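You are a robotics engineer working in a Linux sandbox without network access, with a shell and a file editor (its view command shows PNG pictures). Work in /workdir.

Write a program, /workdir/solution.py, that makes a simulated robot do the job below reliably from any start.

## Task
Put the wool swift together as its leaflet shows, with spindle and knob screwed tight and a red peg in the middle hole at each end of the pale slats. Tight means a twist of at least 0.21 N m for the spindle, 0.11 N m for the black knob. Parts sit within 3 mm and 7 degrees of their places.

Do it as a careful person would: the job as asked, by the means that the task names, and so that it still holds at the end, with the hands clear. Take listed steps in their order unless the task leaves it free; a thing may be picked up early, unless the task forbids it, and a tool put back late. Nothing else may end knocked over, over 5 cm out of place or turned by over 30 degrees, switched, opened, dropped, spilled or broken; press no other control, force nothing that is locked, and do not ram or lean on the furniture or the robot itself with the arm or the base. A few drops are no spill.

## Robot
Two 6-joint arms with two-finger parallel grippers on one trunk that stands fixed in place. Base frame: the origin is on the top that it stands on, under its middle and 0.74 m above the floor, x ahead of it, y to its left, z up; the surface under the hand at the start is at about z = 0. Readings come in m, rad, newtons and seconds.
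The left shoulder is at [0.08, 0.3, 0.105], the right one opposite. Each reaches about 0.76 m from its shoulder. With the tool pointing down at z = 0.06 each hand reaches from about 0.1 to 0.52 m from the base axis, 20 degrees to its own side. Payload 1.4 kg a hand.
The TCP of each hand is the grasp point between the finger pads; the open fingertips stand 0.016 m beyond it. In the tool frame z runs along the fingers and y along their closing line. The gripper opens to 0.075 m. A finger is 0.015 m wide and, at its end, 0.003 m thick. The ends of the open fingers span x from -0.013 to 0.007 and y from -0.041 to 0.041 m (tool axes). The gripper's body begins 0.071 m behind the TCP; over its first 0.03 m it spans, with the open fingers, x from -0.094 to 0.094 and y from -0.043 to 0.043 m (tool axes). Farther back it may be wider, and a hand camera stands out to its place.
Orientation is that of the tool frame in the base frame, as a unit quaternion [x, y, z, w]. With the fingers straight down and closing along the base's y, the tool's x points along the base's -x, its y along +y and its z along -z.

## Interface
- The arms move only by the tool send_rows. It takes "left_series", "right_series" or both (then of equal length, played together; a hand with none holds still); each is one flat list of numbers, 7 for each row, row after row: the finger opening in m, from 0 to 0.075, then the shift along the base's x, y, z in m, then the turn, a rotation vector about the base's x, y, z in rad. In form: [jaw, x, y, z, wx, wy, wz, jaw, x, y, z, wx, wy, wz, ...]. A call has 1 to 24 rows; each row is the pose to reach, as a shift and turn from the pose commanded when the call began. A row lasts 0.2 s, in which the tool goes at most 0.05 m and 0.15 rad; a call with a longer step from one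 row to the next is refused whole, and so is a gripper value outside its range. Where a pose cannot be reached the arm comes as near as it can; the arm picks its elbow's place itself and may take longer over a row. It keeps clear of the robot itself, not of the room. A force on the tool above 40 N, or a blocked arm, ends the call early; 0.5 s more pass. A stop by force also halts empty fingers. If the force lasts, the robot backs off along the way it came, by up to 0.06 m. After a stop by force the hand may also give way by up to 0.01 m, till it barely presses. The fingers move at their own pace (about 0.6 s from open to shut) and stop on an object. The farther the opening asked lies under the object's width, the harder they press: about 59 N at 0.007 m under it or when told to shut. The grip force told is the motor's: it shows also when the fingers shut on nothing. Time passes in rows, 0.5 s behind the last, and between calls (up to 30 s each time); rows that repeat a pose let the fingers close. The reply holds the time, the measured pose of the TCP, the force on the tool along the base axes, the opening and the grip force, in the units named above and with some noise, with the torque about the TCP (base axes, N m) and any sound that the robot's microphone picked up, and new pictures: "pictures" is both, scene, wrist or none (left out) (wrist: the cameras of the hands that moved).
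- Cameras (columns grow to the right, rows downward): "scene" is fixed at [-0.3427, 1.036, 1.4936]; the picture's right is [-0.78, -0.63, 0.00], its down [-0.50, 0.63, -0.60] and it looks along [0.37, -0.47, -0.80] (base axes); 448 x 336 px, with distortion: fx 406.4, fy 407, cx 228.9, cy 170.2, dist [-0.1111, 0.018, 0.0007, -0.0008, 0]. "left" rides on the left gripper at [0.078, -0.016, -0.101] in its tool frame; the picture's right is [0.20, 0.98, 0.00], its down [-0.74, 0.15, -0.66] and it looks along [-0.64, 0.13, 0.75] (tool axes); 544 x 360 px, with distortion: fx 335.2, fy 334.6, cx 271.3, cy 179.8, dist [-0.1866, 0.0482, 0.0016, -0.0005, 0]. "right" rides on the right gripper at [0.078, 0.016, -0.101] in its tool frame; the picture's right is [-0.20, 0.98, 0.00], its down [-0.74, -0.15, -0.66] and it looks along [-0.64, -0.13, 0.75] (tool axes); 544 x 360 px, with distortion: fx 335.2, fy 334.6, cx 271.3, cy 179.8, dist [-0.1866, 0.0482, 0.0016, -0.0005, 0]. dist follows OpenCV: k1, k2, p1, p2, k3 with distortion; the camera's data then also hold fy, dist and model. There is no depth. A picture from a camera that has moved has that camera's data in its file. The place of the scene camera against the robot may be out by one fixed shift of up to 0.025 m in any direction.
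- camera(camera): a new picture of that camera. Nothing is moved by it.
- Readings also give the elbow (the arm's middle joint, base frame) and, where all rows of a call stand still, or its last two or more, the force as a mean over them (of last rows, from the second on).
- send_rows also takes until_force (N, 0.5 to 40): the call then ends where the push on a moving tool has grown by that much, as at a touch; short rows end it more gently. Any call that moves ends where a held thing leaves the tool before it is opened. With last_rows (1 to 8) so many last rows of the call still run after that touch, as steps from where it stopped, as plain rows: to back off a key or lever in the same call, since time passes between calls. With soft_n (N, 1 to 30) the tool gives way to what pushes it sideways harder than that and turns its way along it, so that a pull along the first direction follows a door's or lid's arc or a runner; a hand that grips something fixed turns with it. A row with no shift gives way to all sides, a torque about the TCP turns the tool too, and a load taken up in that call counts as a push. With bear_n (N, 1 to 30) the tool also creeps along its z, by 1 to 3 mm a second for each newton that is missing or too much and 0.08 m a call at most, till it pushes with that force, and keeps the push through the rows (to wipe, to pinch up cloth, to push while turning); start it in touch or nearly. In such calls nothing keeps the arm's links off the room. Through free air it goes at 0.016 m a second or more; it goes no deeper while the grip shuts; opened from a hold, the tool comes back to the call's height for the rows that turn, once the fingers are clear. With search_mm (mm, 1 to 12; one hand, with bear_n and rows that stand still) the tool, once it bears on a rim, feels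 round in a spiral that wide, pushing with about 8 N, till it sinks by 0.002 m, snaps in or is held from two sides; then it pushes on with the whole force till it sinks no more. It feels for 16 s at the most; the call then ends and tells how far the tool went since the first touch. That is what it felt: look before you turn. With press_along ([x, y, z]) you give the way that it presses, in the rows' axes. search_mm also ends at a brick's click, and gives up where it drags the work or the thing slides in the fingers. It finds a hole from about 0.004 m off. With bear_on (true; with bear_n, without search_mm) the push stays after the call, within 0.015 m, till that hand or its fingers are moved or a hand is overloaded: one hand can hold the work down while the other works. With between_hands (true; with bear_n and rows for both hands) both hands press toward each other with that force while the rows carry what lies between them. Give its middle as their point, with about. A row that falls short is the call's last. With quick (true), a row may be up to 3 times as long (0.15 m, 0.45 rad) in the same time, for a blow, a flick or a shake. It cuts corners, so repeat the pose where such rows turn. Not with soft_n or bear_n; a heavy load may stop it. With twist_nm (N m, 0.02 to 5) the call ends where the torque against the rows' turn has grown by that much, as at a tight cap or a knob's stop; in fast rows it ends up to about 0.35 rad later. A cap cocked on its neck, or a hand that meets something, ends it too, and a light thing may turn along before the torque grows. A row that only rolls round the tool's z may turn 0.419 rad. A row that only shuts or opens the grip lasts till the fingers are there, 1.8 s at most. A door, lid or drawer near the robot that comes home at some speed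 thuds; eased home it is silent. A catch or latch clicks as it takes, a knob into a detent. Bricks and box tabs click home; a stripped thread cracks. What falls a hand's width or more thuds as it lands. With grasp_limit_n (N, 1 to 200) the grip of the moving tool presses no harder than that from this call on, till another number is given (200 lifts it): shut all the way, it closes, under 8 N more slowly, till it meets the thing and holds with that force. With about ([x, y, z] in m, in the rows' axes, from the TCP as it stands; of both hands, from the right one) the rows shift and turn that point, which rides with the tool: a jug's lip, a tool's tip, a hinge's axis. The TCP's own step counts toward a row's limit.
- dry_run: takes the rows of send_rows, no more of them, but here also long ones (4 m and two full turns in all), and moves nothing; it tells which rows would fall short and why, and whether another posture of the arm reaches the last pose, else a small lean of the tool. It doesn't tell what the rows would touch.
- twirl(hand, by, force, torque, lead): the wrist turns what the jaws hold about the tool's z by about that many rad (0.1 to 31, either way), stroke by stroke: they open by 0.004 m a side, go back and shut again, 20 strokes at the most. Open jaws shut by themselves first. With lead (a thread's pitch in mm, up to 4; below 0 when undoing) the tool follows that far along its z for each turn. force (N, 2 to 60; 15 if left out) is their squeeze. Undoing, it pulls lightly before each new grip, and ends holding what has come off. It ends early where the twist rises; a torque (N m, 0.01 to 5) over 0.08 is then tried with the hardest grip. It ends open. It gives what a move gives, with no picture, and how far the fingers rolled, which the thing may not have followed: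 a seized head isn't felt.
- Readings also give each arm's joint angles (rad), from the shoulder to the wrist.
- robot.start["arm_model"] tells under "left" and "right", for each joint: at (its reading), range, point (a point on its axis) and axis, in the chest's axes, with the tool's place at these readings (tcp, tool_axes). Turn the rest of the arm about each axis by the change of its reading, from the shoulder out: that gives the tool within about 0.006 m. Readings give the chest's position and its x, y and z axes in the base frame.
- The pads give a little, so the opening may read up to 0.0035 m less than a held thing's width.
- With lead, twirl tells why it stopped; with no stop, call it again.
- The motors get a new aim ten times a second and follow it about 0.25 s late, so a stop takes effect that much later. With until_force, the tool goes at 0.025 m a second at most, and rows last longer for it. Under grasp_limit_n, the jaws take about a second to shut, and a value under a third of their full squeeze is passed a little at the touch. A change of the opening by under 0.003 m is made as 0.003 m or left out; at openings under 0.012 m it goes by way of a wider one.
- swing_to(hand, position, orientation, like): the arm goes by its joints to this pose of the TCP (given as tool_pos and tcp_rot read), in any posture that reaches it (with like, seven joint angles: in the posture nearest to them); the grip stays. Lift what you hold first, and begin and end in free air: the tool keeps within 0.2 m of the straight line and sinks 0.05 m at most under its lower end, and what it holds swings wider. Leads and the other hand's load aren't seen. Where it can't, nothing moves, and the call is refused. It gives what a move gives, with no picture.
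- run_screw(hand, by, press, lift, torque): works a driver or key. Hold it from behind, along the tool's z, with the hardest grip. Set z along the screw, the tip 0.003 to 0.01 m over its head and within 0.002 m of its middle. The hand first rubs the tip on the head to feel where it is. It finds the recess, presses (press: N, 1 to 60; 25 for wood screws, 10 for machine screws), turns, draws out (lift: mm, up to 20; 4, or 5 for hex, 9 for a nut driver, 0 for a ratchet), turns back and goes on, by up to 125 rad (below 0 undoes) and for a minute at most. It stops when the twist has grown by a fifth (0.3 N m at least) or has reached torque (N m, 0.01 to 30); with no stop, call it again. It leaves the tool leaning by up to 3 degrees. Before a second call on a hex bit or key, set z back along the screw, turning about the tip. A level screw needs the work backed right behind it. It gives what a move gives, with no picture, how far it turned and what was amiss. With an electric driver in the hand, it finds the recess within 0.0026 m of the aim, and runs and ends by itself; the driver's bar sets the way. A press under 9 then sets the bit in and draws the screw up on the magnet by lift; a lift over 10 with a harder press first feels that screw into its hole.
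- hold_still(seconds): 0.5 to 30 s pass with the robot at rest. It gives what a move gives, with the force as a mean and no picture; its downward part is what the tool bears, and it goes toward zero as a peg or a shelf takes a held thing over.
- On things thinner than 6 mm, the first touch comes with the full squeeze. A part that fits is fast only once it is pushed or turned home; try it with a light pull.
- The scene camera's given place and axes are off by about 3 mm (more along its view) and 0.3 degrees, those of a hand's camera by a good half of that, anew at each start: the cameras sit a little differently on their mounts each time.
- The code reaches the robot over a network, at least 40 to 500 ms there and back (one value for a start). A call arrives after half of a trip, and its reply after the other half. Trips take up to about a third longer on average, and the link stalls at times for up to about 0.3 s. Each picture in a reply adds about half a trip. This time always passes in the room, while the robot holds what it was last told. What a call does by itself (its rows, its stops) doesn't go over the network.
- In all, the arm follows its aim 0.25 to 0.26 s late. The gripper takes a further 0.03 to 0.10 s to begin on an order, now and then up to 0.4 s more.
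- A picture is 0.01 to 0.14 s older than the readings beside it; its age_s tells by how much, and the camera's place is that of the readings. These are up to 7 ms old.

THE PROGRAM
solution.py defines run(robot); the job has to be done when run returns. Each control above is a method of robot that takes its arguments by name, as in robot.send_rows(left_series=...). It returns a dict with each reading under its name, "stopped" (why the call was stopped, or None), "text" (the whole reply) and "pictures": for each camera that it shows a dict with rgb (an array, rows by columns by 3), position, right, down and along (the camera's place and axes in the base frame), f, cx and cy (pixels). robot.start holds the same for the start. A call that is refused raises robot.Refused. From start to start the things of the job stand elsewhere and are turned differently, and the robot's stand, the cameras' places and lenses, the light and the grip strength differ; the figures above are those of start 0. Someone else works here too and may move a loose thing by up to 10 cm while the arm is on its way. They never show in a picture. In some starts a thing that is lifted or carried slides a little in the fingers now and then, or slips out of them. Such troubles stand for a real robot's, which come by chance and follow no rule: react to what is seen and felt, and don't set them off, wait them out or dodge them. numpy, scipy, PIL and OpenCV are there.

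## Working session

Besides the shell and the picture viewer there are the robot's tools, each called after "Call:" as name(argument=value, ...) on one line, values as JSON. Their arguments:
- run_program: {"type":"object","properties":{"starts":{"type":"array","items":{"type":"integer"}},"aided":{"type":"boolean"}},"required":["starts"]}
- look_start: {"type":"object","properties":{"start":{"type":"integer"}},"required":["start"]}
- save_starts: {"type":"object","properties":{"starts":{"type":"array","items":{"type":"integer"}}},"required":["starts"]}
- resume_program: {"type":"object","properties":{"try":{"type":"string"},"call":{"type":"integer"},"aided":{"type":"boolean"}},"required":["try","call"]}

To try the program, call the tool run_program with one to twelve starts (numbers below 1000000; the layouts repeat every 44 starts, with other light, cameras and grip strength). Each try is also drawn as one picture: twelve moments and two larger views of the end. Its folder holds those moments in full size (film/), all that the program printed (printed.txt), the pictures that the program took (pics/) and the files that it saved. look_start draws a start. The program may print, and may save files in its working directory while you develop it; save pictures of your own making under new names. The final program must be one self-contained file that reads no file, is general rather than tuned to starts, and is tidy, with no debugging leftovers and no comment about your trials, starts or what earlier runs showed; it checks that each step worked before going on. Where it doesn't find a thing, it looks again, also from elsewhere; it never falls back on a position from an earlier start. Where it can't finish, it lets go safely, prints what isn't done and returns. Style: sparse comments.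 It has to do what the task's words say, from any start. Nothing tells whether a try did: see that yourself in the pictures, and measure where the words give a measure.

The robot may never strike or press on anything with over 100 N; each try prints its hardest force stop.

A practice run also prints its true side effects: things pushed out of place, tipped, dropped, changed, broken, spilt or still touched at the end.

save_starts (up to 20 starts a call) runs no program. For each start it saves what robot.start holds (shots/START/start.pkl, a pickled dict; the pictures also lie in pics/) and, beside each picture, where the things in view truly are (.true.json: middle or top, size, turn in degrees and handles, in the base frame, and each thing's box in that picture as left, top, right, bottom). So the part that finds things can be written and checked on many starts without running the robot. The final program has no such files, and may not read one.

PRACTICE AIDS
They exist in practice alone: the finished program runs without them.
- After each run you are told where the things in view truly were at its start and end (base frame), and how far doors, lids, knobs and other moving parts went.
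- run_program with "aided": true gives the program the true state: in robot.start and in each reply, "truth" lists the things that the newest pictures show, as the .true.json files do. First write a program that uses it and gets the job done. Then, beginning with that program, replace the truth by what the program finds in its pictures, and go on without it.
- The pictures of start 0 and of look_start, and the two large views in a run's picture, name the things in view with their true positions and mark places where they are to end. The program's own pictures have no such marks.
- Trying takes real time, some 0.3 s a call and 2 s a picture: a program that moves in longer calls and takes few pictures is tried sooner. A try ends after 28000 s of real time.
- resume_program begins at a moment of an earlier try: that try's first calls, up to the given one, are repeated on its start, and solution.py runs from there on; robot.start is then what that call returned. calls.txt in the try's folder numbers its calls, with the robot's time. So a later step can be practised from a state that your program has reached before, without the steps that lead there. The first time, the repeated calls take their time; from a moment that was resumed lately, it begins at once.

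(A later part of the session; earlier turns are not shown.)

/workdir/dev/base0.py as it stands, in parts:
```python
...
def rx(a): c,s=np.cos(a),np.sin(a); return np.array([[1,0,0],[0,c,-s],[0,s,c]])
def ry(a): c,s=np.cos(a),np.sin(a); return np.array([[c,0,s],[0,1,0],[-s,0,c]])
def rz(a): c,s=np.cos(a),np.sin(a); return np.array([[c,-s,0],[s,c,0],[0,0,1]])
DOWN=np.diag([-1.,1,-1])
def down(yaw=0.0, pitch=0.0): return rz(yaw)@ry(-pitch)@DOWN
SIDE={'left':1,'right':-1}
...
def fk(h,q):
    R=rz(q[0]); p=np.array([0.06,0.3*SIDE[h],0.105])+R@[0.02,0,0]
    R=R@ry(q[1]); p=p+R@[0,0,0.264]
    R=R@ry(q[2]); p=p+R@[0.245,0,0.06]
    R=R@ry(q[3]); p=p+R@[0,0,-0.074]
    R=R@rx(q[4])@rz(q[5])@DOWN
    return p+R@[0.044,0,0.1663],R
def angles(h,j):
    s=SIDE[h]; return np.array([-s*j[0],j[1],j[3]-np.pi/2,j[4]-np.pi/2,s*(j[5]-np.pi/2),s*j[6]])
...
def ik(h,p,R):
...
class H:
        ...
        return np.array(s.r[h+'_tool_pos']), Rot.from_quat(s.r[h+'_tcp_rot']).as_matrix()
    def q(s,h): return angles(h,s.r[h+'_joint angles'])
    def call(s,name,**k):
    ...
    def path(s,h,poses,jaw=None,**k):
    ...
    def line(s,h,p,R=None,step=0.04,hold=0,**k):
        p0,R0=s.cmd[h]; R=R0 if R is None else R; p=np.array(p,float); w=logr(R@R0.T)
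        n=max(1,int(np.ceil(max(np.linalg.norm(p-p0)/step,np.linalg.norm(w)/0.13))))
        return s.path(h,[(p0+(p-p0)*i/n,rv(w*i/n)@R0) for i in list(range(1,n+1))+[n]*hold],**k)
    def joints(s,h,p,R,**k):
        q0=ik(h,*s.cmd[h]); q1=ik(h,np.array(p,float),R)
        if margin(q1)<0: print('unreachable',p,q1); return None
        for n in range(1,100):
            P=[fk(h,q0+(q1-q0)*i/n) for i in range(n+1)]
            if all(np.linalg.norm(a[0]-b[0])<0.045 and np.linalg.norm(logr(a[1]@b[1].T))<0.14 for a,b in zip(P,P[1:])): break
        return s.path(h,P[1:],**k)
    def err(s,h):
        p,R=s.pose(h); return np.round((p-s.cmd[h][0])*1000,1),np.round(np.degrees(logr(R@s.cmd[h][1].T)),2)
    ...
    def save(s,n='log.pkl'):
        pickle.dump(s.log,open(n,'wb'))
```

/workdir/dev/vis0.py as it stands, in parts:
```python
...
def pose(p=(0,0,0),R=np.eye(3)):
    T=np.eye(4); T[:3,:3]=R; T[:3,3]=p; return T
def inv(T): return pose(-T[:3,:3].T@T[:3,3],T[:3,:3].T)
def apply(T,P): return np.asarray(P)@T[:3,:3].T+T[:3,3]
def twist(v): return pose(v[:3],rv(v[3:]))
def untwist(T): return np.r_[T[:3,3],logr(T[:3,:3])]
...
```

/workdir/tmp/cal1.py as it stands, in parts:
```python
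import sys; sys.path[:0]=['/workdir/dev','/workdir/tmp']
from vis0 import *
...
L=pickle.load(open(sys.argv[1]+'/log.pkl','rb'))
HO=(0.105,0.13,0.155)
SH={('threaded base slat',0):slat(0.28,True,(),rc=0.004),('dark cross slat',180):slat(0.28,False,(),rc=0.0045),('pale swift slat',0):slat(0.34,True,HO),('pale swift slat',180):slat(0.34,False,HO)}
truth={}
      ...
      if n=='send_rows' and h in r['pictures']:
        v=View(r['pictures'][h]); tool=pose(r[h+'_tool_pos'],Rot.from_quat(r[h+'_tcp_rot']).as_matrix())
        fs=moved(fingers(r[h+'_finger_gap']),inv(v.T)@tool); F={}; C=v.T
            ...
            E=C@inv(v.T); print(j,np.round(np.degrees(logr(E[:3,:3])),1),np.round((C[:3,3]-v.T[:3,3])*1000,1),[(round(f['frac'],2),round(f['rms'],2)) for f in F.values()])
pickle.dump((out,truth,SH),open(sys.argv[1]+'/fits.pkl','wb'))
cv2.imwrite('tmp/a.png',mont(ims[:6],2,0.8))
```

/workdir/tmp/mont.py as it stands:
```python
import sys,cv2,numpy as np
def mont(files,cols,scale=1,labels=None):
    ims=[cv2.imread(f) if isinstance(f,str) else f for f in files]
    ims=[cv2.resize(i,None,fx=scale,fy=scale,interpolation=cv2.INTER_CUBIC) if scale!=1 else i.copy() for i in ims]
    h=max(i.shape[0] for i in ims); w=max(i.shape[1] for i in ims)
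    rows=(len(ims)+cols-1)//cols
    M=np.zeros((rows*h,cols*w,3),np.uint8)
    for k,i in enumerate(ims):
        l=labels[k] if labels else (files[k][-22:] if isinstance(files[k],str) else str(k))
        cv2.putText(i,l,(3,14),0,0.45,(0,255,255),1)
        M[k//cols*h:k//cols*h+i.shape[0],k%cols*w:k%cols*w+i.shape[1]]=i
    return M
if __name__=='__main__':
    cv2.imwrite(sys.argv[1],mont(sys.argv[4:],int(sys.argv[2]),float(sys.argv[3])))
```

View /workdir/tmp/a.png

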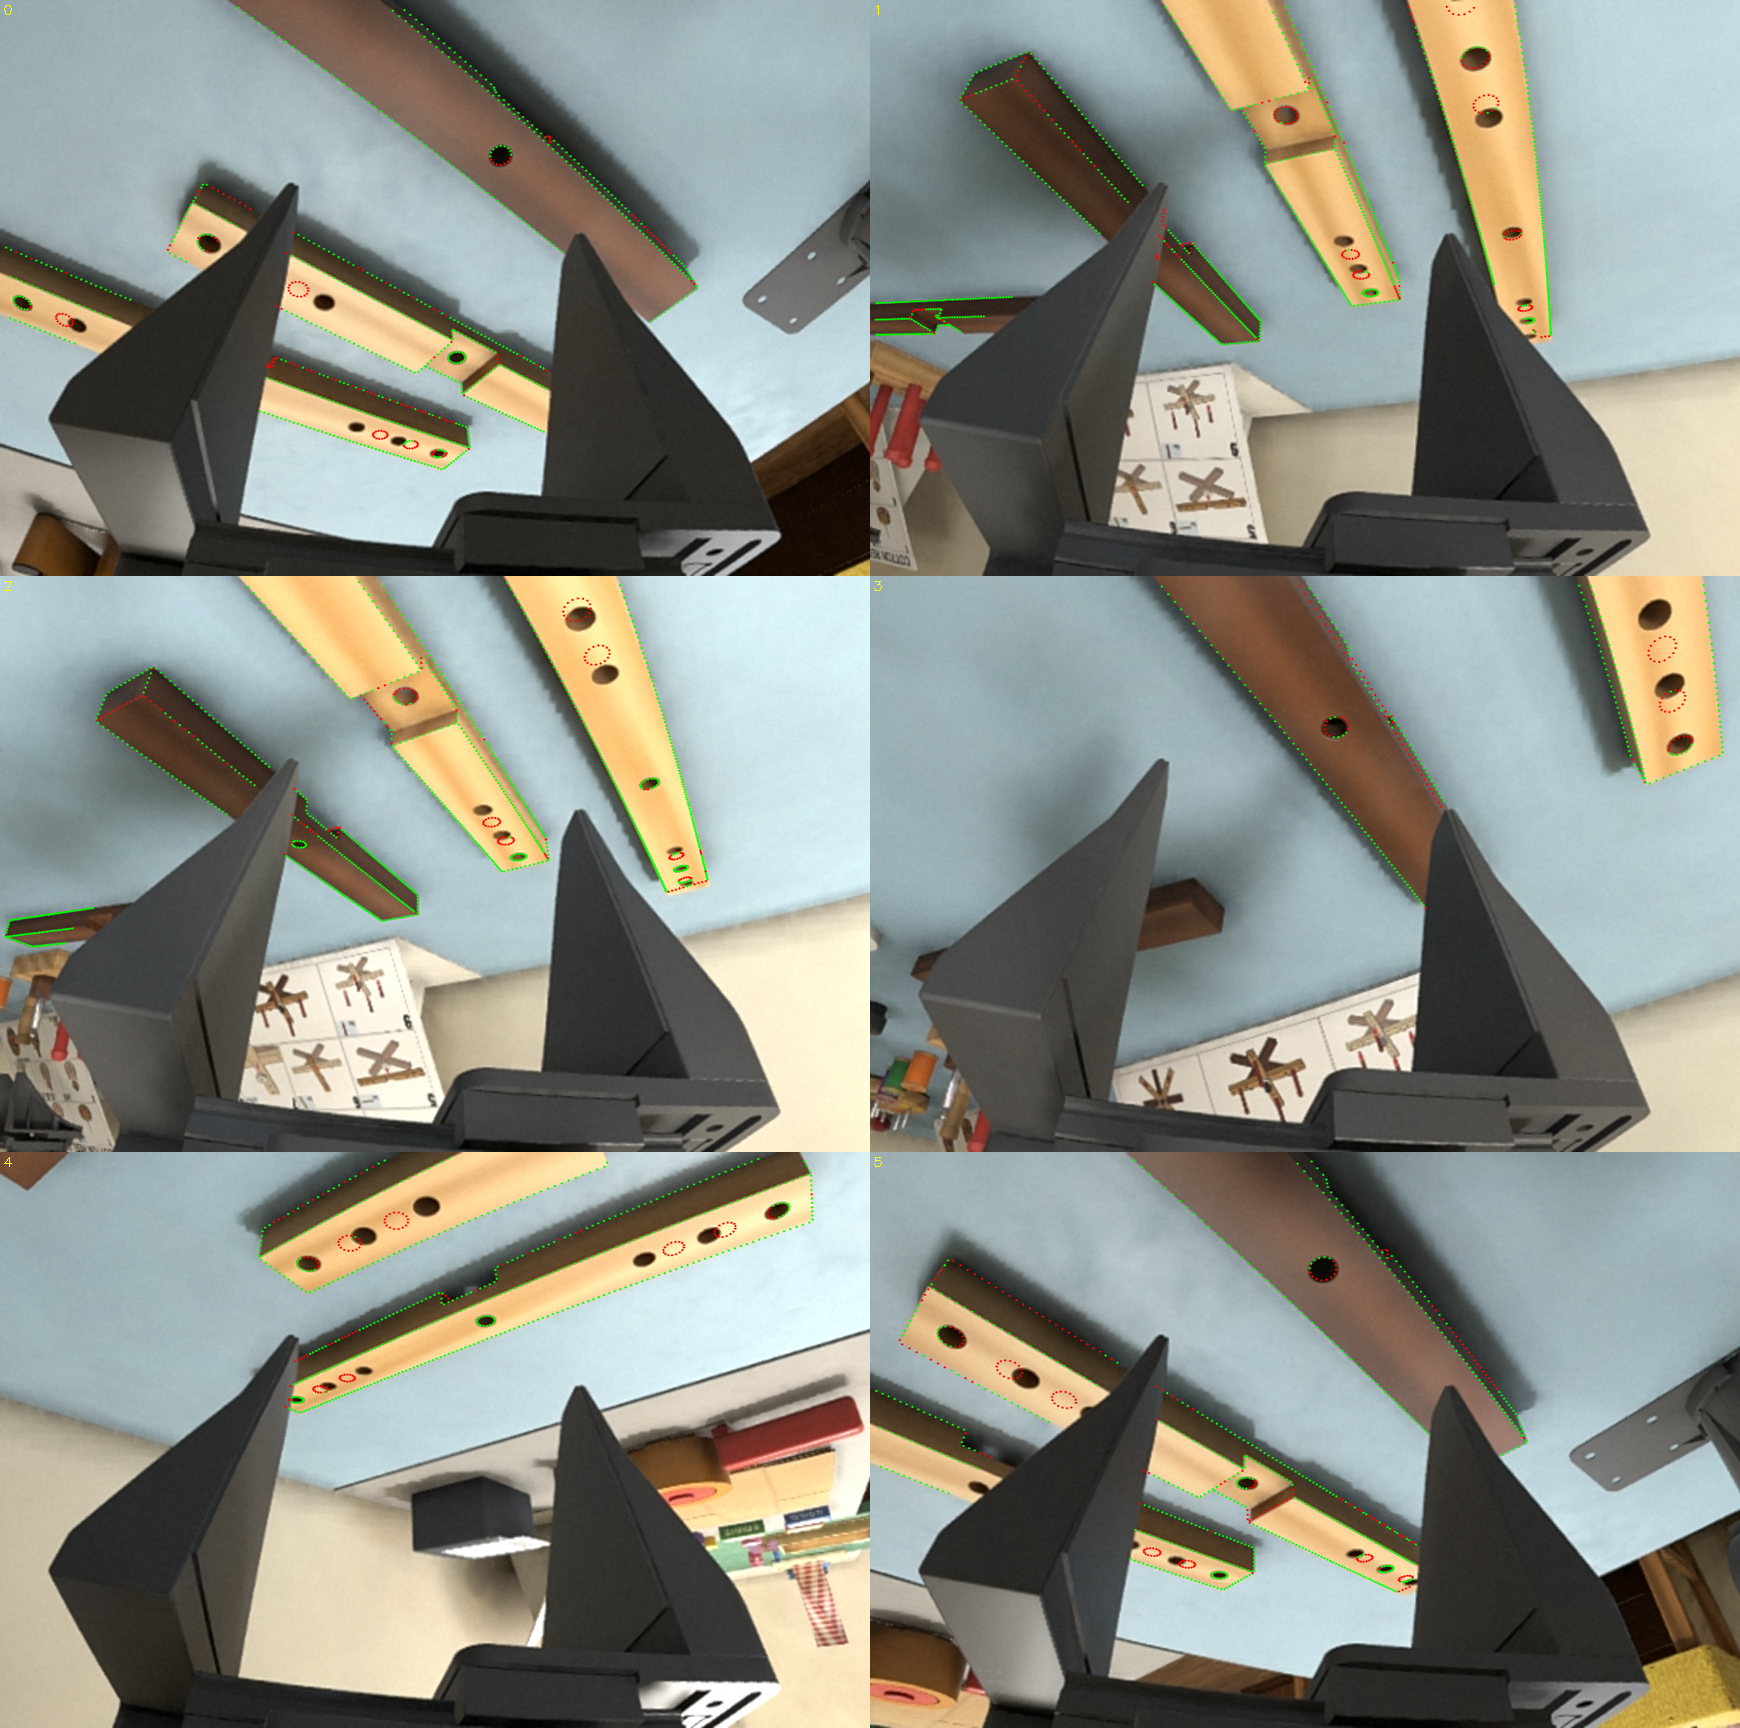

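```bash
cd /workdir; sed -i 's/HO=(0.105,0.13,0.155)/HO=(0.095,0.125,0.155)/; s/0.34,True,HO)/0.34,True,HO,rh=0.0055,rc=0.0055)/; s/0.34,False,HO)/0.34,False,HO,rh=0.0055,rc=0.0055)/; s/rc=0.0045/rc=0.005/' tmp/cal1.py; python3 tmp/cal1.py runs/007_start1 > /dev/null; cat > tmp/dims.py <<'E'
import sys; sys.path[:0]=['/workdir/dev','/workdir/tmp']
from vis0 import *
out,truth,SH=pickle.load(open(sys.argv[1]+'/fits.pkl','rb'))
for key,sh in SH.items():
    rows={}
    for j,h,r,C,F in out:
        if key not in F: continue
        f=F[key]; i=f['i']; a=f['A'][:,:3]; P=sh.P[i]; tag=sh.tag[i]
        if f['frac']<.6: continue
        def add(n,m,d):
            s=(a*d).sum(1); m=m&(f['w']>0.02)&(abs(s)>1000)
            rows.setdefault(n,[]).extend((f['r']/np.where(s==0,1,s))[m]*1000)
        for t in (2,3,4,5):
            cx=np.sign(P[:,0])*(0,0,0,0.095,0.125,0.155)[t]; d=np.c_[P[:,0]-cx,P[:,1],0*cx]; d/=np.linalg.norm(d,axis=1)[:,None]
            add(f'r{t}',tag==t,d)
            if t>2: add(f'x{t}',tag==t,np.c_[np.sign(P[:,0]),0*cx,0*cx])
        add('notch',tag==1,np.c_[np.sign(P[:,0]),0*cx,0*cx])
        add('wtop',(tag==0)&(abs(P[:,1])>.0169)&(P[:,2]>.0179),np.c_[0*cx,np.sign(P[:,1]),0*cx])
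        add('bot',(tag==0)&(P[:,2]<.0001),np.c_[0*cx,0*cx,1+0*cx])
        add('floor',(tag==0)&(abs(P[:,2]-.009)<.0001)&(abs(P[:,0])<.02),np.c_[0*cx,0*cx,1+0*cx])
        add('len',(tag==0)&(abs(P[:,0])>abs(sh.P[:,0]).max()-1e-5),np.c_[np.sign(P[:,0]),0*cx,0*cx])
    print(key,{n:(round(float(np.median(v)),2),len(v)) for n,v in rows.items() if len(v)})
E
python3 tmp/dims.py runs/007_start1
cat > tmp/ba.py <<'E'
import sys; sys.path[:0]=['/workdir/dev','/workdir/tmp']
from vis0 import *
from scipy.optimize import least_squares
out,truth,SH=pickle.load(open(sys.argv[1]+'/fits.pkl','rb'))
out=[o for o in out if o[4]]
keys=list(truth)
objs={k:truth[k].copy() for k in keys}; cams=[truth[list(o[4])[0]]@inv(list(o[4].values())[0]['T']) for o in out]
n=len(out)
def sq(H):
    w,V=np.linalg.eigh(H); return (V*np.sqrt(np.maximum(w,0))).T
for it in range(8):
    N=6*n+3*len(keys); Hh=np.zeros((N,N)); b=np.zeros(N); chis=[]
    for a,o in enumerate(out):
        for k,f in o[4].items():
            S=sq(f['H']); kk=keys.index(k)
            def res(x): return S@untwist(inv(f['T'])@inv(cams[a]@twist(x[:6]))@objs[k]@twist(np.r_[x[6:8],0,0,0,x[8]]))
            r0=res(np.zeros(9)); J=np.array([(res(e*1e-6)-r0)*1e6 for e in np.eye(9)]).T
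            w=1/(1+r0@r0/9) if it>1 else 1; chis.append(np.linalg.norm(r0))
            ix=np.r_[6*a:6*a+6,6*n+3*kk:6*n+3*kk+3]; Hh[np.ix_(ix,ix)]+=w*J.T@J; b[ix]-=w*J.T@r0
    for kk,k in enumerate(keys):
        e=untwist(inv(truth[k])@objs[k])[[0,1,5]]; W=np.array([1e5,1e5,1e3]); ix=np.r_[6*n+3*kk:6*n+3*kk+3]; Hh[ix,ix]+=W; b[ix]-=W*e
    x=np.linalg.solve(Hh+np.eye(N)*1e-3,b)
    cams=[c@twist(x[6*a:6*a+6]) for a,c in enumerate(cams)]
    for kk,k in enumerate(keys): y=x[6*n+3*kk:]; objs[k]=objs[k]@twist(np.r_[y[:2],0,0,0,y[2]])
print('chi',np.percentile(chis,[25,50,75,90]))
for k in keys: print(k,untwist(inv(truth[k])@objs[k])[[0,1,5]]*[1e3,1e3,57.3])
info=[Hh[6*a:6*a+6,6*a:6*a+6] for a in range(n)]
pickle.dump([(o[0],o[1],o[2],o[3],c,I) for o,c,I in zip(out,cams,info)],open(sys.argv[1]+'/cams.pkl','wb'))
for o,c,I in zip(out,cams,info):
    r=o[2]; h=o[1]; tool=pose(r[h+'_tool_pos'],Rot.from_quat(r[h+'_tcp_rot']).as_matrix())
    tt=c@inv(o[3])@tool; q=angles(h,r[h+'_joint angles']); q1=ik(h,tt[:3,3],tt[:3,:3]); q0=ik(h,tool[:3,3],tool[:3,:3])
    sd=np.sqrt(np.diag(np.linalg.inv(I)))
    if q1 is not None and q0 is not None: print(o[0],np.round(np.degrees(q0)),np.round(np.degrees(q1-q0),2),np.round((tt-tool)[:3,3]*1000,1),round(sd[3:].max()*57.3,2))
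E
python3 tmp/ba.py runs/007_start1
```

```text
('threaded base slat', 0) {'r2': (0.14, 259), 'notch': (0.08, 473), 'wtop': (-0.0, 2980), 'bot': (0.14, 4), 'len': (0.28, 117)}
('dark cross slat', 180) {'r2': (-0.09, 177), 'notch': (0.18, 40), 'wtop': (0.0, 1356), 'bot': (-0.13, 2), 'len': (0.06, 116)}
('pale swift slat', 0) {'r2': (0.01, 172), 'r3': (0.04, 114), 'x3': (-0.2, 51), 'r4': (-0.01, 102), 'x4': (0.18, 33), 'r5': (-0.05, 112), 'x5': (-0.11, 18), 'notch': (0.12, 212), 'wtop': (0.02, 1382), 'bot': (0.1, 53), 'floor': (-0.02, 21), 'len': (0.06, 125)}
('pale swift slat', 180) {'r2': (0.04, 177), 'r3': (-0.03, 70), 'x3': (-0.17, 23), 'r4': (0.03, 125), 'x4': (-0.13, 60), 'r5': (-0.05, 58), 'x5': (-0.53, 12), 'notch': (0.09, 42), 'wtop': (0.01, 1441), 'bot': (-0.04, 110), 'floor': (0.11, 16), 'len': (0.09, 62)}
chi [0.     1.4155 3.1088 9.0402]
('threaded base slat', 0) [-0.7188 -0.4075  0.1808]
('dark cross slat', 180) [0.1424 0.5784 0.2288]
('pale swift slat', 0) [-0.2133  0.8558 -0.0379]
('pale swift slat', 180) [-0.1577 -0.4862 -0.3218]
15 [ 26.   6.  10. -12.   2.  85.] [ 1.03 -0.9  -0.01 -0.45 -2.66 -3.01] [ 1.4 -2.1  6. ] 0.12
16 [  65.    2.   13.  -12.  -18. -102.] [ 3.24  0.57 -0.47  0.04 -3.04 -4.35] [-3.   8.   0.3] 0.07
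17 [  67.    2.   13.  -12.  -19. -111.] [ 3.25  0.76 -0.63  0.12 -3.05 -4.19] [-3.   8.3  0.6] 0.06
18 [ 22.  -9.  29. -22.  -7. -74.] [ 0.22 -0.43 -0.72  0.89 -1.02 -2.1 ] [ 1.7 -1.2  4.3] 0.76
19 [ 29.  -9.  23. -38.  16.  10.] [ 0.65 -1.5   0.8  -0.34 -2.63 -1.85] [-1.  -3.8  1.8] 0.24
20 [ 26.   2.  21. -17.  10.  94.] [ 1.05 -1.04  0.08 -0.89 -2.37 -2.42] [ 3.2 -1.3  4.4] 0.07
21 [13. -3. 10. -7.  2. 25.] [ 0.86 -1.54  0.42 -0.36 -1.95 -1.13] [-1.2 -2.   4. ] 0.09
22 [-18.   2.  10.  -9. -21. -91.] [ 0.74 -0.06 -0.76  0.42 -1.12 -1.25] [ 2.4 -0.6  4. ] 0.8
23 [ 22.  10.  10. -31.  10.  19.] [ 0.7  -1.96  1.5  -0.89 -2.63 -2.13] [-2.4 -3.4  3.3] 0.13
24 [ 38.  14.   9. -38.  22.  65.] [ 0.5  -0.47 -0.1  -0.12 -3.09 -1.67] [ 3.4 -4.1  2.3] 0.27
25 [ 47.  13.  10. -40. -11. -49.] [ 1.95 -0.88  0.69 -0.29 -3.17 -2.07] [-3.5  2.5  2.4] 0.28
26 [ 47.   2.  21. -30.  -5. -46.] [ 2.15 -1.03  0.49 -0.37 -3.33 -3.29] [-0.9  2.2  1.8] 0.1
27 [-47.   5.  -0. -11.   4.  36.] [-1.01 -0.03 -0.65  0.48 -1.36 -0.42] [-6.7 -5.6  3.3] 0.39
28 [-19.  -0.  23. -29. -26. -73.] [ 0.66 -1.05  0.1   0.58 -0.77 -1.08] [-1.   1.6  4.7] 0.36
29 [ 31.  18.   1. -29.   5.  29.] [ 0.82 -1.63  1.32 -0.94 -2.7  -2.11] [-1.4 -2.4  4. ] 0.2
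30 [ 43.  23.  -6. -28.  14.  55.] [ 1.1  -1.04  0.48 -0.65 -3.99 -2.69] [ 1.5 -2.8  4.7] 0.26
31 [-64.   1.  15. -23.  25.  45.] [-1.6   0.25 -0.28  0.81 -1.09  0.66] [-10.2  -4.3  -0.7] 0.29
32 [ 20.  -2.  23. -23.   4. -67.] [ 1.82 -1.68  0.56 -0.19 -2.31 -1.85] [-2.4  1.2  2.6] 0.11
33 [ 32.   1.  10. -12.  20.  70.] [ 1.1  -1.21  0.11 -0.65 -3.28 -2.86] [ 1.6 -3.6  4. ] 0.19
34 [ 33.   1.  10. -12.  21.  77.] [ 0.91 -0.98  0.16 -0.8  -2.98 -2.61] [ 2.4 -3.4  2.9] 0.14
35 [25.  6. 10. -9. -7. -4.] [ 1.65 -1.42  0.33 -0.31 -2.17 -2.1 ] [-0.8  1.8  4.2] 0.17
36 [ 37. -19.  30. -21. -16. -52.] [ 3.09 -1.29  0.21  0.83 -3.09 -3.59] [-3.4  1.3  3.6] 0.07
37 [-23.  -1.  26. -26. -25. -58.] [ 0.84 -1.63  0.41  0.54 -0.72 -1.27] [-1.4  2.7  5.1] 0.29
38 [-39.   9.   7. -21.   2.  28.] [-0.52 -0.9   0.06  0.22 -1.45 -0.87] [-5.5 -3.7  4.6] 0.33
39 [ 68. -10.  33. -33. -25. -54.] [ 3.17 -0.33  0.26  0.5  -3.34 -3.49] [-4.3  2.6  2. ] 0.08
40 [-48.   4.   4. -11.   3.  31.] [-1.05 -0.03 -0.58  0.27 -1.45 -0.64] [-6.2 -6.1  2.9] 0.39
41 [-47.  16.  -6.  -9.   1. -70.] [-0.71  0.52 -1.51  1.16 -0.26 -0.17] [-2.2 -4.6  3.5] 1.13
42 [-13.   0.  12. -13.  13.  47.] [-0.72 -1.2   0.37 -0.1  -1.69 -0.59] [-3.7 -7.1  3.2] 0.09
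43 [ -0.  -6.  19. -14.  18.  89.] [-0.37 -1.02 -0.08 -0.01 -2.05 -1.1 ] [-0.9 -7.7  4.2] 0.09
44 [  5.  -6.  13.  -8.  13. 104.] [-0.06 -1.02 -0.2  -0.36 -1.87 -1.39] [ 1.  -6.   5.5] 0.08
45 [ 53.  14.  -3. -19. -14. -67.] [ 2.28 -0.51  0.36 -0.1  -3.14 -2.42] [-3.9  3.6  1.6] 0.11
46 [-30.  -0.  20. -23. -17. -80.] [ 0.34 -0.64  0.06  0.03 -0.96 -1.1 ] [-0.1 -1.2  2.7] 0.45
47 [ 47.  15.  -1. -23.  -9. -65.] [ 2.33 -0.77  0.52 -0.42 -3.36 -3.22] [-3.3  4.7  1.9] 0.11
48 [ 44.  40. -36.  -7.  -1.  17.] [ 1.27 -0.04 -0.91  0.49 -2.8  -2.18] [-1.1  2.5  4.9] 0.33
49 [48. 21. -7. -7. -3. 19.] [ 1.32 -0.59  0.07 -0.53 -2.63 -2.46] [0.4 2.1 3.1] 0.18
50 [-28.   5.  16. -20.   3. -61.] [ 2.57  9.81 -9.73  7.52 -4.82 -3.94] [12.  -6.2 -6.6] 0.43
51 [-51.   0.  22. -24.   5. -84.] [-0.24 -0.68  0.43 -0.2  -0.9  -0.12] [-3.3 -1.8  0.3] 0.85
52 [ 20.   3.  15. -12.  -2. -31.] [ 1.24 -1.89  0.71 -0.7  -2.18 -2.77] [0.  0.3 2.8] 0.17
53 [ 17.  -1.  24. -18.  14.  92.] [ 0.68 -1.03  0.05 -0.36 -2.44 -1.54] [ 1.9 -4.1  4.1] 0.09
54 [ 47.  22. -20.  -9.   6.  93.] [ 0.87 -0.38 -0.27 -0.72 -2.2  -1.93] [2.1 1.5 5.2] 0.18
55 [ 43.  -4.  21. -23.   6.  21.] [ 1.94 -1.25  0.46 -0.3  -3.2  -2.07] [-1.2 -0.8  2.9] 0.17
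56 [ 42. -14.  32. -24.  -9.  80.] [ 2.08 -0.67 -0.52  0.3  -2.73 -3.32] [-0.5  1.3  7.7] 0.17
58 [-32.  10.  14. -24.  -0.  33.] [-0.39 -1.12  0.26  0.16 -1.44 -0.43] [-4.7 -3.8  4.8] 0.31
61 [-32.  11.  13. -23.  -0.  33.] [-0.69 -1.11  0.27  0.1  -1.44 -0.45] [-5.4 -5.1  4.7] 0.3
64 [-32.  12.  12. -23.  -0.  32.] [-0.7  -1.19  0.4  -0.01 -1.41 -0.43] [-5.5 -5.1  4.6] 0.3
67 [-31.  13.  10. -23.  -0.  31.] [-0.74 -1.25  0.52 -0.21 -1.35 -0.39] [-5.4 -5.4  4.4] 0.3
68 [-31.  13.  10. -23.  -0.  31.] [-0.73 -1.25  0.52 -0.2  -1.34 -0.41] [-5.3 -5.3  4.4] 0.3
71 [-32.  13.  10. -23.  -0.  31.] [-0.48 -1.16  0.46 -0.16 -1.32 -0.44] [-4.5 -4.2  4.2] 0.3
74 [-32.  13.  12. -23.  -0.  32.] [-0.34 -1.11  0.45 -0.08 -1.4  -0.58] [-4.3 -3.6  4. ] 0.29
77 [-32.  11.  13. -23.  -0.  32.] [-0.35 -1.03  0.27  0.11 -1.41 -0.56] [-4.4 -3.6  4.4] 0.3
78 [-32.  11.  13. -23.  -0.  32.] [-0.43 -1.04  0.28  0.08 -1.43 -0.51] [-4.6 -4.   4.3] 0.3
81 [-32.  10.  14. -24.  -0.  32.] [-0.61 -0.98  0.13  0.26 -1.57 -0.64] [-5.3 -4.9  4.7] 0.31
84 [-31.  10.  15. -24.  -0.  31.] [-0.7  -1.1   0.43 -0.08 -1.27 -0.37] [-5.1 -4.8  3.7] 0.31
87 [-30.   9.  16. -24.  -0.  30.] [-0.55 -1.06  0.19  0.25 -1.61 -0.71] [-5.2 -4.8  4.8] 0.32
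88 [-30.   9.  16. -24.  -0.  30.] [-0.59 -1.08  0.19  0.24 -1.57 -0.65] [-5.2 -4.9  4.8] 0.32
91 [-30.   9.  16. -24.  -0.  30.] [-0.24 -1.19  0.28  0.23 -1.53 -0.74] [-4.5 -3.2  4.9] 0.32
94 [-31.   9.  15. -24.  -0.  31.] [-0.46 -1.13  0.44 -0.08 -1.12 -0.31] [-4.2 -3.5  3.7] 0.31
97 [-32.   9.  15. -24.  -0.  32.] [-0.34 -1.07  0.17  0.25 -1.48 -0.61] [-4.5 -3.6  4.9] 0.31
```

```bash
cd /workdir; cat > tmp/errmod.py <<'E'
import sys; sys.path[:0]=['/workdir/dev','/workdir/tmp']
from vis0 import *
from scipy.optimize import minimize
def frames(h,q):
    F=[]; T=pose([0.06,0.3*SIDE[h],0.06]); F.append(T)
    T=T@pose(R=rz(q[0]))@pose([0.02,0,0.045]); F.append(T)
    T=T@pose(R=ry(q[1]))@pose([0,0,0.264]); F.append(T)
    T=T@pose(R=ry(q[2]))@pose([0.245,0,0.06]); F.append(T)
    T=T@pose(R=ry(q[3]))@pose([0,0,-0.074]); F.append(T)
    T=T@pose(R=rx(q[4])); F.append(T)
    T=T@pose(R=rz(q[5]))@pose(R=DOWN)@pose([0.044,0,0.1663]); F.append(T)
    return F
AX=[Z,Y,Y,Y,X,Z]
def feats(h,q,C,dirs):
    F=frames(h,q); Ci=inv(C)
    def rot(T,a): T=Ci@T; w=T[:3,:3]@a; return np.r_[np.cross(T[:3,3],w),w]
    def tr(T,a): return np.r_[(Ci@T)[:3,:3]@a,0,0,0]
    S=[rot(F[i],AX[i]) for i in range(6)]
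    ms=[(1.0,(F[1][:3,3]+F[2][:3,3])/2,1),(1.0,(F[2][:3,3]+F[3][:3,3])/2,2),(.45,F[3][:3,3]*.4+F[4][:3,3]*.6,3),(.4,apply(F[5],[0,0,-0.03]),4),(.6,apply(F[6],[-0.03,0,-0.09]),5)]
    M=[sum(np.cross(p-F[i][:3,3],[0,0,-9.8*m]) for m,p,k in ms if k>=i) for i in range(6)]
    tau=[M[i]@F[i][:3,:3]@AX[i] for i in range(6)]
    G={}
    G['off']=S
    G['gain']=[S[i]*q[i] for i in range(6)]
    G['sin1']=[S[i]*f(q[i]) for i in range(6) for f in (np.sin,np.cos)]
    G['sin2']=[S[i]*f(2*q[i]) for i in range(6) for f in (np.sin,np.cos)]
    G['grav']=[S[i]*tau[i] for i in range(1,3)]
    G['gravw']=[S[i]*tau[i] for i in range(3,6)]
    G['gsign']=[S[i]*np.tanh(tau[i]/0.03) for i in range(3,6)]
    for i in range(6): G[f'dir{i}']=[S[i]*dirs[i]]
    G['baserot']=[rot(F[0],a) for a in (X,Y)]
    G['basetr']=[tr(F[0],a) for a in (X,Y,Z)]
    G['linkrot']=[rot(F[i],a) for i in range(1,6) for a in (X,Y,Z) if a@AX[i]==0]
    G['linktr']=[tr(F[i],a) for i in range(1,6) for a in (X,Y,Z)]
    G['toolrot']=[rot(F[6],a) for a in (X,Y,Z)]
    G['worldrot']=[rot(pose(F[6][:3,3]),a) for a in (X,Y,Z)]
    G['camrot']=[rot(C,a) for a in (X,Y,Z)]
    G['camtr']=[tr(C,a) for a in (X,Y,Z)]
    return {k:np.array(v).T for k,v in G.items()},np.array(S).T
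if __name__=='__main__':
    sets=[]
    for run in sys.argv[1:]:
      D=pickle.load(open(run+'/cams.pkl','rb')); L=pickle.load(open(run+'/log.pkl','rb'))
      for hh in SIDE:
        rows=[]
        for j,h,r,C,Ct,I in D:
            y=untwist(inv(C)@Ct)
            if h!=hh or np.linalg.norm(y[3:])>0.14: continue
            q=angles(h,r[h+'_joint angles']); dirs=np.zeros(6)
            for n,k,r0 in L[j::-1]:
                if h+'_joint angles' in r0:
                    d=q-angles(h,r0[h+'_joint angles']); dirs=np.where((dirs==0)&(abs(d)>0.004),np.sign(d),dirs)
            G,S=feats(h,q,C,dirs); rows.append((G,S,y,np.linalg.inv(I),j))
        if rows: sets.append(rows)
    names=list(sets[0][0][0]); from scipy.linalg import block_diag
    pre=[]
    for rows in sets:
        A={k:np.vstack([r[0][k] for r in rows]) for k in names}; y=np.concatenate([r[2] for r in rows])
        Ks=[A[k]@A[k].T for k in names]+[block_diag(*[r[3] for r in rows])]+[block_diag(*[np.outer(r[1][:,i],r[1][:,i]) for r in rows]) for i in range(6)]+[np.diag(np.tile([1,1,1,0,0,0.],len(rows))),np.diag(np.tile([0,0,0,1,1,1.],len(rows)))]
        pre.append((A,y,np.array(Ks)))
    nn=names+['meas']+[f'n{i}' for i in range(6)]+['ntr','nrot']
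    def nll(ls):
        f=0;g=0
        for A,y,Ks in pre:
            K=np.tensordot(np.exp(2*ls),Ks,1); Ki=np.linalg.inv(K); a=Ki@y
            f+=.5*(y@a+np.linalg.slogdet(K)[1]); g=g+np.tensordot(Ks,Ki-np.outer(a,a),2)*np.exp(2*ls)
        return f,g
    x0=np.log([1 if n=='meas' else 0.002 for n in nn]); res=minimize(nll,x0,jac=True,method='L-BFGS-B',bounds=[(-12,3)]*len(nn))
    print(res.fun,{n:round(float(np.exp(v))*1000,2) for n,v in zip(nn,res.x) if np.exp(v)>5e-5})
    for A,y,Ks in pre:
        a=np.linalg.solve(np.tensordot(np.exp(2*res.x),Ks,1),y)
        print({k:np.round(np.exp(2*v)*A[k].T@a*1000,1).tolist() for k,v in zip(names,res.x) if np.exp(v)>4e-4})
E
python3 tmp/errmod.py runs/007_start1
```

```text
-1994.8611369552573 {'off': 22.3, 'sin1': 2.51, 'sin2': 1.61, 'gravw': 8.71, 'dir0': 2.58, 'dir1': 0.77, 'dir3': 0.91, 'dir4': 3.19, 'dir5': 4.54, 'baserot': 18.84, 'basetr': 2.45, 'linktr': 0.62, 'worldrot': 4.3, 'camtr': 2.42, 'meas': 1042.59, 'n0': 1.56, 'n1': 0.82, 'n3': 1.43, 'n4': 1.93, 'n5': 4.2}
{'off': [8.9, 13.6, 8.1, -23.3, -37.5, -24.7], 'sin1': [2.0, -0.6, 0.8, 1.3, -1.0, -0.5, -1.7, -0.3, -1.3, -0.8, -2.6, 1.1], 'sin2': [-0.5, -0.6, 1.1, 1.8, -0.9, -0.8, -1.8, -0.3, -0.9, -0.7, -1.4, 0.7], 'gravw': [5.7, 9.0, 0.0], 'dir0': [-2.6], 'dir1': [-0.7], 'dir3': [-0.9], 'dir4': [-3.2], 'dir5': [-4.5], 'baserot': [0.8, -26.6], 'basetr': [-3.9, 1.3, -0.2], 'linktr': [0.9, 0.1, -0.0, 0.0, 0.1, 0.6, 0.3, 0.1, -0.0, 0.1, 0.1, 0.4, 0.1, 0.3, 0.2], 'worldrot': [6.7, 1.7, -0.3], 'camtr': [-0.3, -0.1, -4.1]}
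```

```bash
cd /workdir; cat dev/base0.py > solution.py; cat >> solution.py <<'E'

def run(robot):
    h=H(robot); t0=time.time()
    rng=np.random.default_rng(1)
    h.line('left',h.cmd['left'][0]+[-0.03,0,0.03])
    h.joints('left',[0.28,0.1,0.08],down(-0.5,0.0))
    q0=ik('left',*h.cmd['left'])
    A=np.array([0.02,0.02,0.02,0.04,0.04,0.04])
    o=[]
    for s in list(np.arange(1,9)/8)+list(np.arange(7,-9,-1)/8)+list(np.arange(-7,1)/8):
        h.path('left',[fk('left',q0+A*s)]); o.append(np.r_[s,(h.q('left')-q0-A*s)*1000])
    print(np.round(np.array(o),1))
    for n,amp in ((8,1.0),(14,1.0),(20,1.0),(20,1.6)):
        o=[]
        for k in range(7):
            q=q0+rng.normal(0,0.01,6)
            B=np.array([0.018,0.018,0.018,0.04,0.04,0.04])*amp
            h.path('left',[fk('left',q+B*(-1)**i*(1-(i+1)/n)) for i in range(n)])
            o.append(np.r_[(h.q('left')-q)*1000,h.err('left')[0]])
        print(n,amp,np.round(np.mean(o,0),1),np.round(np.std(o,0),1))
    print('real',time.time()-t0)
    h.save()
E
```

```text
(no output)
```

Call:
run_program(starts=[1,2])

```text
start 1: the program crashed; ended at 32 s after 35 calls; force stops 0; side effects: none; picture: runs/008_start1/film.png
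truly, at the start (base frame, m): threaded base slat middle [0.298, 0.121, 0.009], turned 72.0 degrees; dark cross slat middle [0.288, 0.393, 0.009], turned 170.0 degrees; pale swift slat middle [0.229, 0.516, 0.009], turned -7.0 degrees; pale swift slat middle [0.346, 0.594, 0.009], turned 178.0 degrees; red peg middle [0.389, -0.093, 0.065], turned 80.0 degrees; red peg middle [0.445, -0.103, 0.065], turned 80.0 degrees; red peg middle [0.378, -0.152, 0.065], turned 80.0 degrees; red peg middle [0.434, -0.162, 0.065], turned 80.0 degrees; bearing disc middle [0.184, -0.154, 0.005], turned 90.0 degrees; bearing disc middle [0.188, -0.005, 0.005], turned 116.0 degrees; spindle middle [0.327, -0.112, 0.055], turned 80.0 degrees; black knob middle [0.239, -0.184, 0.014], turned 83.0 degrees; orange cotton reel middle [0.328, -0.32, 0.023], turned 90.0 degrees; turned column middle [0.413, -0.42, 0.04], turned 90.0 degrees; green cotton reel middle [0.318, -0.395, 0.023], turned 90.0 degrees; yellow cotton reel middle [0.238, -0.325, 0.023], turned 90.0 degrees
truly, at the end (base frame, m): threaded base slat middle [0.298, 0.121, 0.009], turned 72.0 degrees; dark cross slat middle [0.288, 0.393, 0.009], turned 170.0 degrees; pale swift slat middle [0.229, 0.516, 0.009], turned -7.0 degrees; pale swift slat middle [0.346, 0.594, 0.009], turned 178.0 degrees; red peg middle [0.389, -0.093, 0.065], turned 80.0 degrees; red peg middle [0.445, -0.103, 0.065], turned 80.0 degrees; red peg middle [0.378, -0.152, 0.065], turned 80.0 degrees; red peg middle [0.434, -0.162, 0.065], turned 80.0 degrees; bearing disc middle [0.184, -0.154, 0.005], turned 90.0 degrees; bearing disc middle [0.188, -0.005, 0.005], turned 116.0 degrees; spindle middle [0.327, -0.112, 0.055], turned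 80.0 degrees; black knob middle [0.239, -0.184, 0.014], turned 83.0 degrees; orange cotton reel middle [0.328, -0.32, 0.023], turned 90.0 degrees; turned column middle [0.413, -0.42, 0.04], turned 90.0 degrees; green cotton reel middle [0.318, -0.395, 0.023], turned 90.0 degrees; yellow cotton reel middle [0.238, -0.325, 0.023], turned 90.0 degrees
[[  0.1  -2.2  22.1 -12.2   2.5  -6.8 -11.3]
 [  0.2  -4.7  19.6  -7.7  -2.5  -6.8  -9.3]
 [  0.4  -5.2  17.1  -3.2  -5.5  -7.8  -9.3]
 [  0.5  -7.7  14.6  -5.7 -10.5  -9.8 -11.3]
 [  0.6  -8.2  12.1  -8.2 -11.5  -8.8 -10.3]
 [  0.8  -5.7   9.6  -5.7 -11.5 -10.8 -10.3]
 [  0.9  -6.2   7.1  -6.2 -13.5 -10.8 -13.3]
 [  1.   -7.7   4.6  -8.7  -7.5  -8.8 -10.3]
 [  0.9  -5.2   7.1  -6.2  -2.5  -3.8  -3.3]
 [  0.8  -2.7   9.6  -1.7   0.5  -0.8   1.7]
 [  0.6  -1.2  12.1  -1.2   5.5   3.2   4.7]
 [  0.5   1.3  12.6   3.3   7.5   8.2   9.7]
 [  0.4  -0.2  15.1   3.8  12.5  11.2  11.7]
 [  0.2   2.3  17.6   6.3  13.5   9.2  11.7]
 [  0.1   4.8  20.1   8.8  11.5   9.2   9.7]
 [  0.    7.3  17.6  11.3   6.5   7.2  10.7]
 [ -0.1   7.8  20.1  10.8  11.5   7.2   6.7]
 [ -0.2   9.3  20.6  13.3  10.5   8.2  10.7]
 [ -0.4   7.8  19.1  15.8   8.5   8.2   9.7]
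 [ -0.5   8.3  18.6  18.3   5.5   8.2   6.7]
 [ -0.6   9.8  21.1  18.8   8.5   7.2   4.7]
 [ -0.8  10.3  23.6  12.3  11.5   5.2   7.7]
 [ -0.9   8.8  24.1  14.8  13.5   7.2   7.7]
 [ -1.    4.3  23.6  12.3   7.5   8.2   8.7]
 [ -0.9   1.8  19.1   9.8   0.5   3.2   2.7]
 [ -0.8   1.3  16.6   7.3  -2.5   0.2  -2.3]
 [ -0.6  -1.2  14.1   4.8  -5.5  -2.8  -6.3]
 [ -0.5  -1.7  11.6   2.3 -12.5  -7.8 -11.3]
 [ -0.4  -2.2   9.1  -0.2  -6.5  -7.8 -10.3]
 [ -0.2  -4.7   6.6  -2.7  -8.5 -10.8 -12.3]
 [ -0.1  -6.2   4.1  -5.2  -9.5  -8.8 -12.3]
 [  0.   -6.7   1.6  -7.7  -7.5  -8.8 -15.3]]
Traceback (most recent call last):
  File "solution.py", line 101, in run
    h.path('left',[fk('left',q+B*(-1)**i*(1-(i+1)/n)) for i in range(n)])
    ~~~~~~^^^^^^^^^^^^^^^^^^^^^^^^^^^^^^^^^^^^^^^^^^^^^^^^^^^^^^^^^^^^^^^
  File "solution.py", line 55, in path
    r=s.call('send_rows',**{h+'_series':[float(x) for x in rows]},**k)
  File "solution.py", line 46, in call
    r=getattr(s.robot,name)(**k)
Refused: row 2 steps farther than a row can; nothing moved

start 2: the program crashed; ended at 33 s after 35 calls; force stops 0; side effects: none; picture: runs/008_start2/film.png
truly, at the start (base frame, m): threaded base slat middle [0.38, -0.036, 0.009], turned -97.0 degrees; dark cross slat middle [0.257, 0.209, 0.009], turned 159.0 degrees; pale swift slat middle [0.337, 0.325, 0.009], turned -179.0 degrees; pale swift slat middle [0.366, 0.417, 0.009], turned 173.0 degrees; red peg middle [0.394, -0.263, 0.065], turned 90.0 degrees; red peg middle [0.451, -0.263, 0.065], turned 90.0 degrees; red peg middle [0.394, -0.323, 0.065], turned 90.0 degrees; red peg middle [0.451, -0.323, 0.065], turned 90.0 degrees; bearing disc middle [0.392, -0.422, 0.005], turned 23.0 degrees; bearing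 disc middle [0.25, 0.018, 0.005], turned 33.0 degrees; spindle middle [0.292, -0.24, 0.016], turned 155.0 degrees; black knob middle [0.214, -0.361, 0.014], turned -56.0 degrees; yellow cotton reel middle [0.288, -0.525, 0.023], turned 90.0 degrees; orange cotton reel middle [0.378, -0.52, 0.023], turned 90.0 degrees; red cotton reel middle [0.278, -0.6, 0.023], turned 90.0 degrees; blue cotton reel middle [0.283, -0.675, 0.023], turned 90.0 degrees
truly, at the end (base frame, m): threaded base slat middle [0.38, -0.036, 0.009], turned -97.0 degrees; dark cross slat middle [0.257, 0.209, 0.009], turned 159.0 degrees; pale swift slat middle [0.337, 0.325, 0.009], turned -179.0 degrees; pale swift slat middle [0.366, 0.417, 0.009], turned 173.0 degrees; red peg middle [0.394, -0.263, 0.065], turned 90.0 degrees; red peg middle [0.451, -0.263, 0.065], turned 90.0 degrees; red peg middle [0.394, -0.323, 0.065], turned 90.0 degrees; red peg middle [0.451, -0.323, 0.065], turned 90.0 degrees; bearing disc middle [0.392, -0.422, 0.005], turned 23.0 degrees; bearing disc middle [0.25, 0.018, 0.005], turned 33.0 degrees; spindle middle [0.292, -0.24, 0.016], turned 155.0 degrees; black knob middle [0.214, -0.361, 0.014], turned -56.0 degrees; yellow cotton reel middle [0.288, -0.525, 0.023], turned 90.0 degrees; orange cotton reel middle [0.378, -0.52, 0.023], turned 90.0 degrees; red cotton reel middle [0.278, -0.6, 0.023], turned 90.0 degrees; blue cotton reel middle [0.283, -0.675, 0.023], turned 90.0 degrees
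[[  0.1   4.8  16.1 -12.2   2.5 -11.8 -11.3]
 [  0.2   0.3  13.6 -10.7  -2.5  -9.8 -11.3]
 [  0.4   1.8  11.1  -8.2  -7.5 -12.8 -13.3]
 [  0.5  -2.7   8.6 -10.7  -8.5 -10.8  -9.3]
 [  0.6  -3.2   6.1  -6.2 -13.5 -14.8 -12.3]
 [  0.8  -3.7   3.6  -6.7  -9.5  -8.8  -7.3]
 [  0.9  -6.2   3.1  -9.2  -9.5 -12.8 -10.3]
 [  1.   -5.7   0.6  -8.7 -11.5 -13.8 -13.3]
 [  0.9  -3.2   1.1  -6.2  -7.5  -8.8  -8.3]
 [  0.8  -0.7   3.6  -3.7  -2.5  -5.8  -3.3]
 [  0.6  -0.2   6.1  -1.2   2.5  -0.8   1.7]
 [  0.5   1.3   8.6   1.3   7.5   2.2   6.7]
 [  0.4   1.8  11.1   3.8  10.5   7.2  11.7]
 [  0.2   4.3  13.6   6.3  10.5  11.2  12.7]
 [  0.1   6.8  16.1   8.8   8.5  11.2  10.7]
 [  0.    7.3  17.6  11.3   7.5  10.2   7.7]
 [ -0.1   6.8  18.1  13.8   7.5  15.2  10.7]
 [ -0.2   9.3  20.6  14.3   9.5  12.2  11.7]
 [ -0.4   7.8  18.1  16.8   8.5  15.2   8.7]
 [ -0.5   7.3  18.6  11.3  12.5  11.2  11.7]
 [ -0.6   7.8  19.1  13.8   6.5   9.2   5.7]
 [ -0.8   6.3  21.6  16.3   8.5  14.2  10.7]
 [ -0.9   7.8  23.1  18.8   4.5   9.2   5.7]
 [ -1.    8.3  23.6  14.3   9.5  14.2  10.7]
 [ -0.9   3.8  17.1  11.8   2.5   9.2   5.7]
 [ -0.8   5.3  14.6   9.3  -4.5   5.2   0.7]
 [ -0.6   2.8  12.1   4.8  -7.5   0.2  -4.3]
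 [ -0.5   1.3   9.6   2.3  -8.5  -2.8  -9.3]
 [ -0.4  -1.2   7.1  -0.2  -8.5  -5.8  -7.3]
 [ -0.2  -3.7   4.6  -2.7  -8.5 -10.8  -7.3]
 [ -0.1  -6.2   2.1  -5.2  -6.5 -13.8 -10.3]
 [  0.   -6.7  -0.4  -7.7 -11.5 -10.8 -12.3]]
Traceback (most recent call last):
  File "solution.py", line 101, in run
    h.path('left',[fk('left',q+B*(-1)**i*(1-(i+1)/n)) for i in range(n)])
    ~~~~~~^^^^^^^^^^^^^^^^^^^^^^^^^^^^^^^^^^^^^^^^^^^^^^^^^^^^^^^^^^^^^^^
  File "solution.py", line 55, in path
    r=s.call('send_rows',**{h+'_series':[float(x) for x in rows]},**k)
  File "solution.py", line 46, in call
    r=getattr(s.robot,name)(**k)
Refused: row 2 steps farther than a row can; nothing moved
```

```bash
cd /workdir; cat dev/base0.py > solution.py; cat >> solution.py <<'E'

def run(robot):
    h=H(robot); t0=time.time()
    rng=np.random.default_rng(1)
    h.line('left',h.cmd['left'][0]+[-0.03,0,0.03])
    h.joints('left',[0.28,0.1,0.08],down(-0.5,0.0))
    q0=ik('left',*h.cmd['left'])
    B=np.array([0.011,0.016,-0.018,0.016,0.016,0.016])
    def test(name,f):
        o=[]; t=time.time()
        for k in range(8):
            q=q0+rng.normal(0,0.003,6)
            h.path('left',f(q))
            o.append(np.r_[(h.q('left')-q)*1000,h.err('left')[0]])
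        print(name,np.round(np.mean(o[1:],0),1),np.round(np.std(o[1:],0),1),round(time.time()-t,1))
    for n,amp in ((6,1.2),(12,1.0),(20,1.0),(20,1.6)):
        test((n,amp),lambda q:[fk('left',q+amp*B*(-1)**i*(1-(i+1)/n)) for i in range(n)])
    test('slow',lambda q:[fk('left',q+1.2*B*(-1)**(i//2)*(1-(i//2+1)/10)) for i in range(20)])
    for a,n in ((3,1),(3,4),(5,2)):
        test(('app',a,n),lambda q:[fk('left',q+a*B)]*2+[fk('left',q+a*B*(1-(i+1)/n)) for i in range(n)])
    for n in (1,4):
        test(('vert',n),lambda q:[(fk('left',q)[0]+[0,0,0.02*s],fk('left',q)[1]) for s in [1,1]+[1-(i+1)/n for i in range(n)]])
    print('real',time.time()-t0)
    h.save()
E
```

```text
(no output)
```

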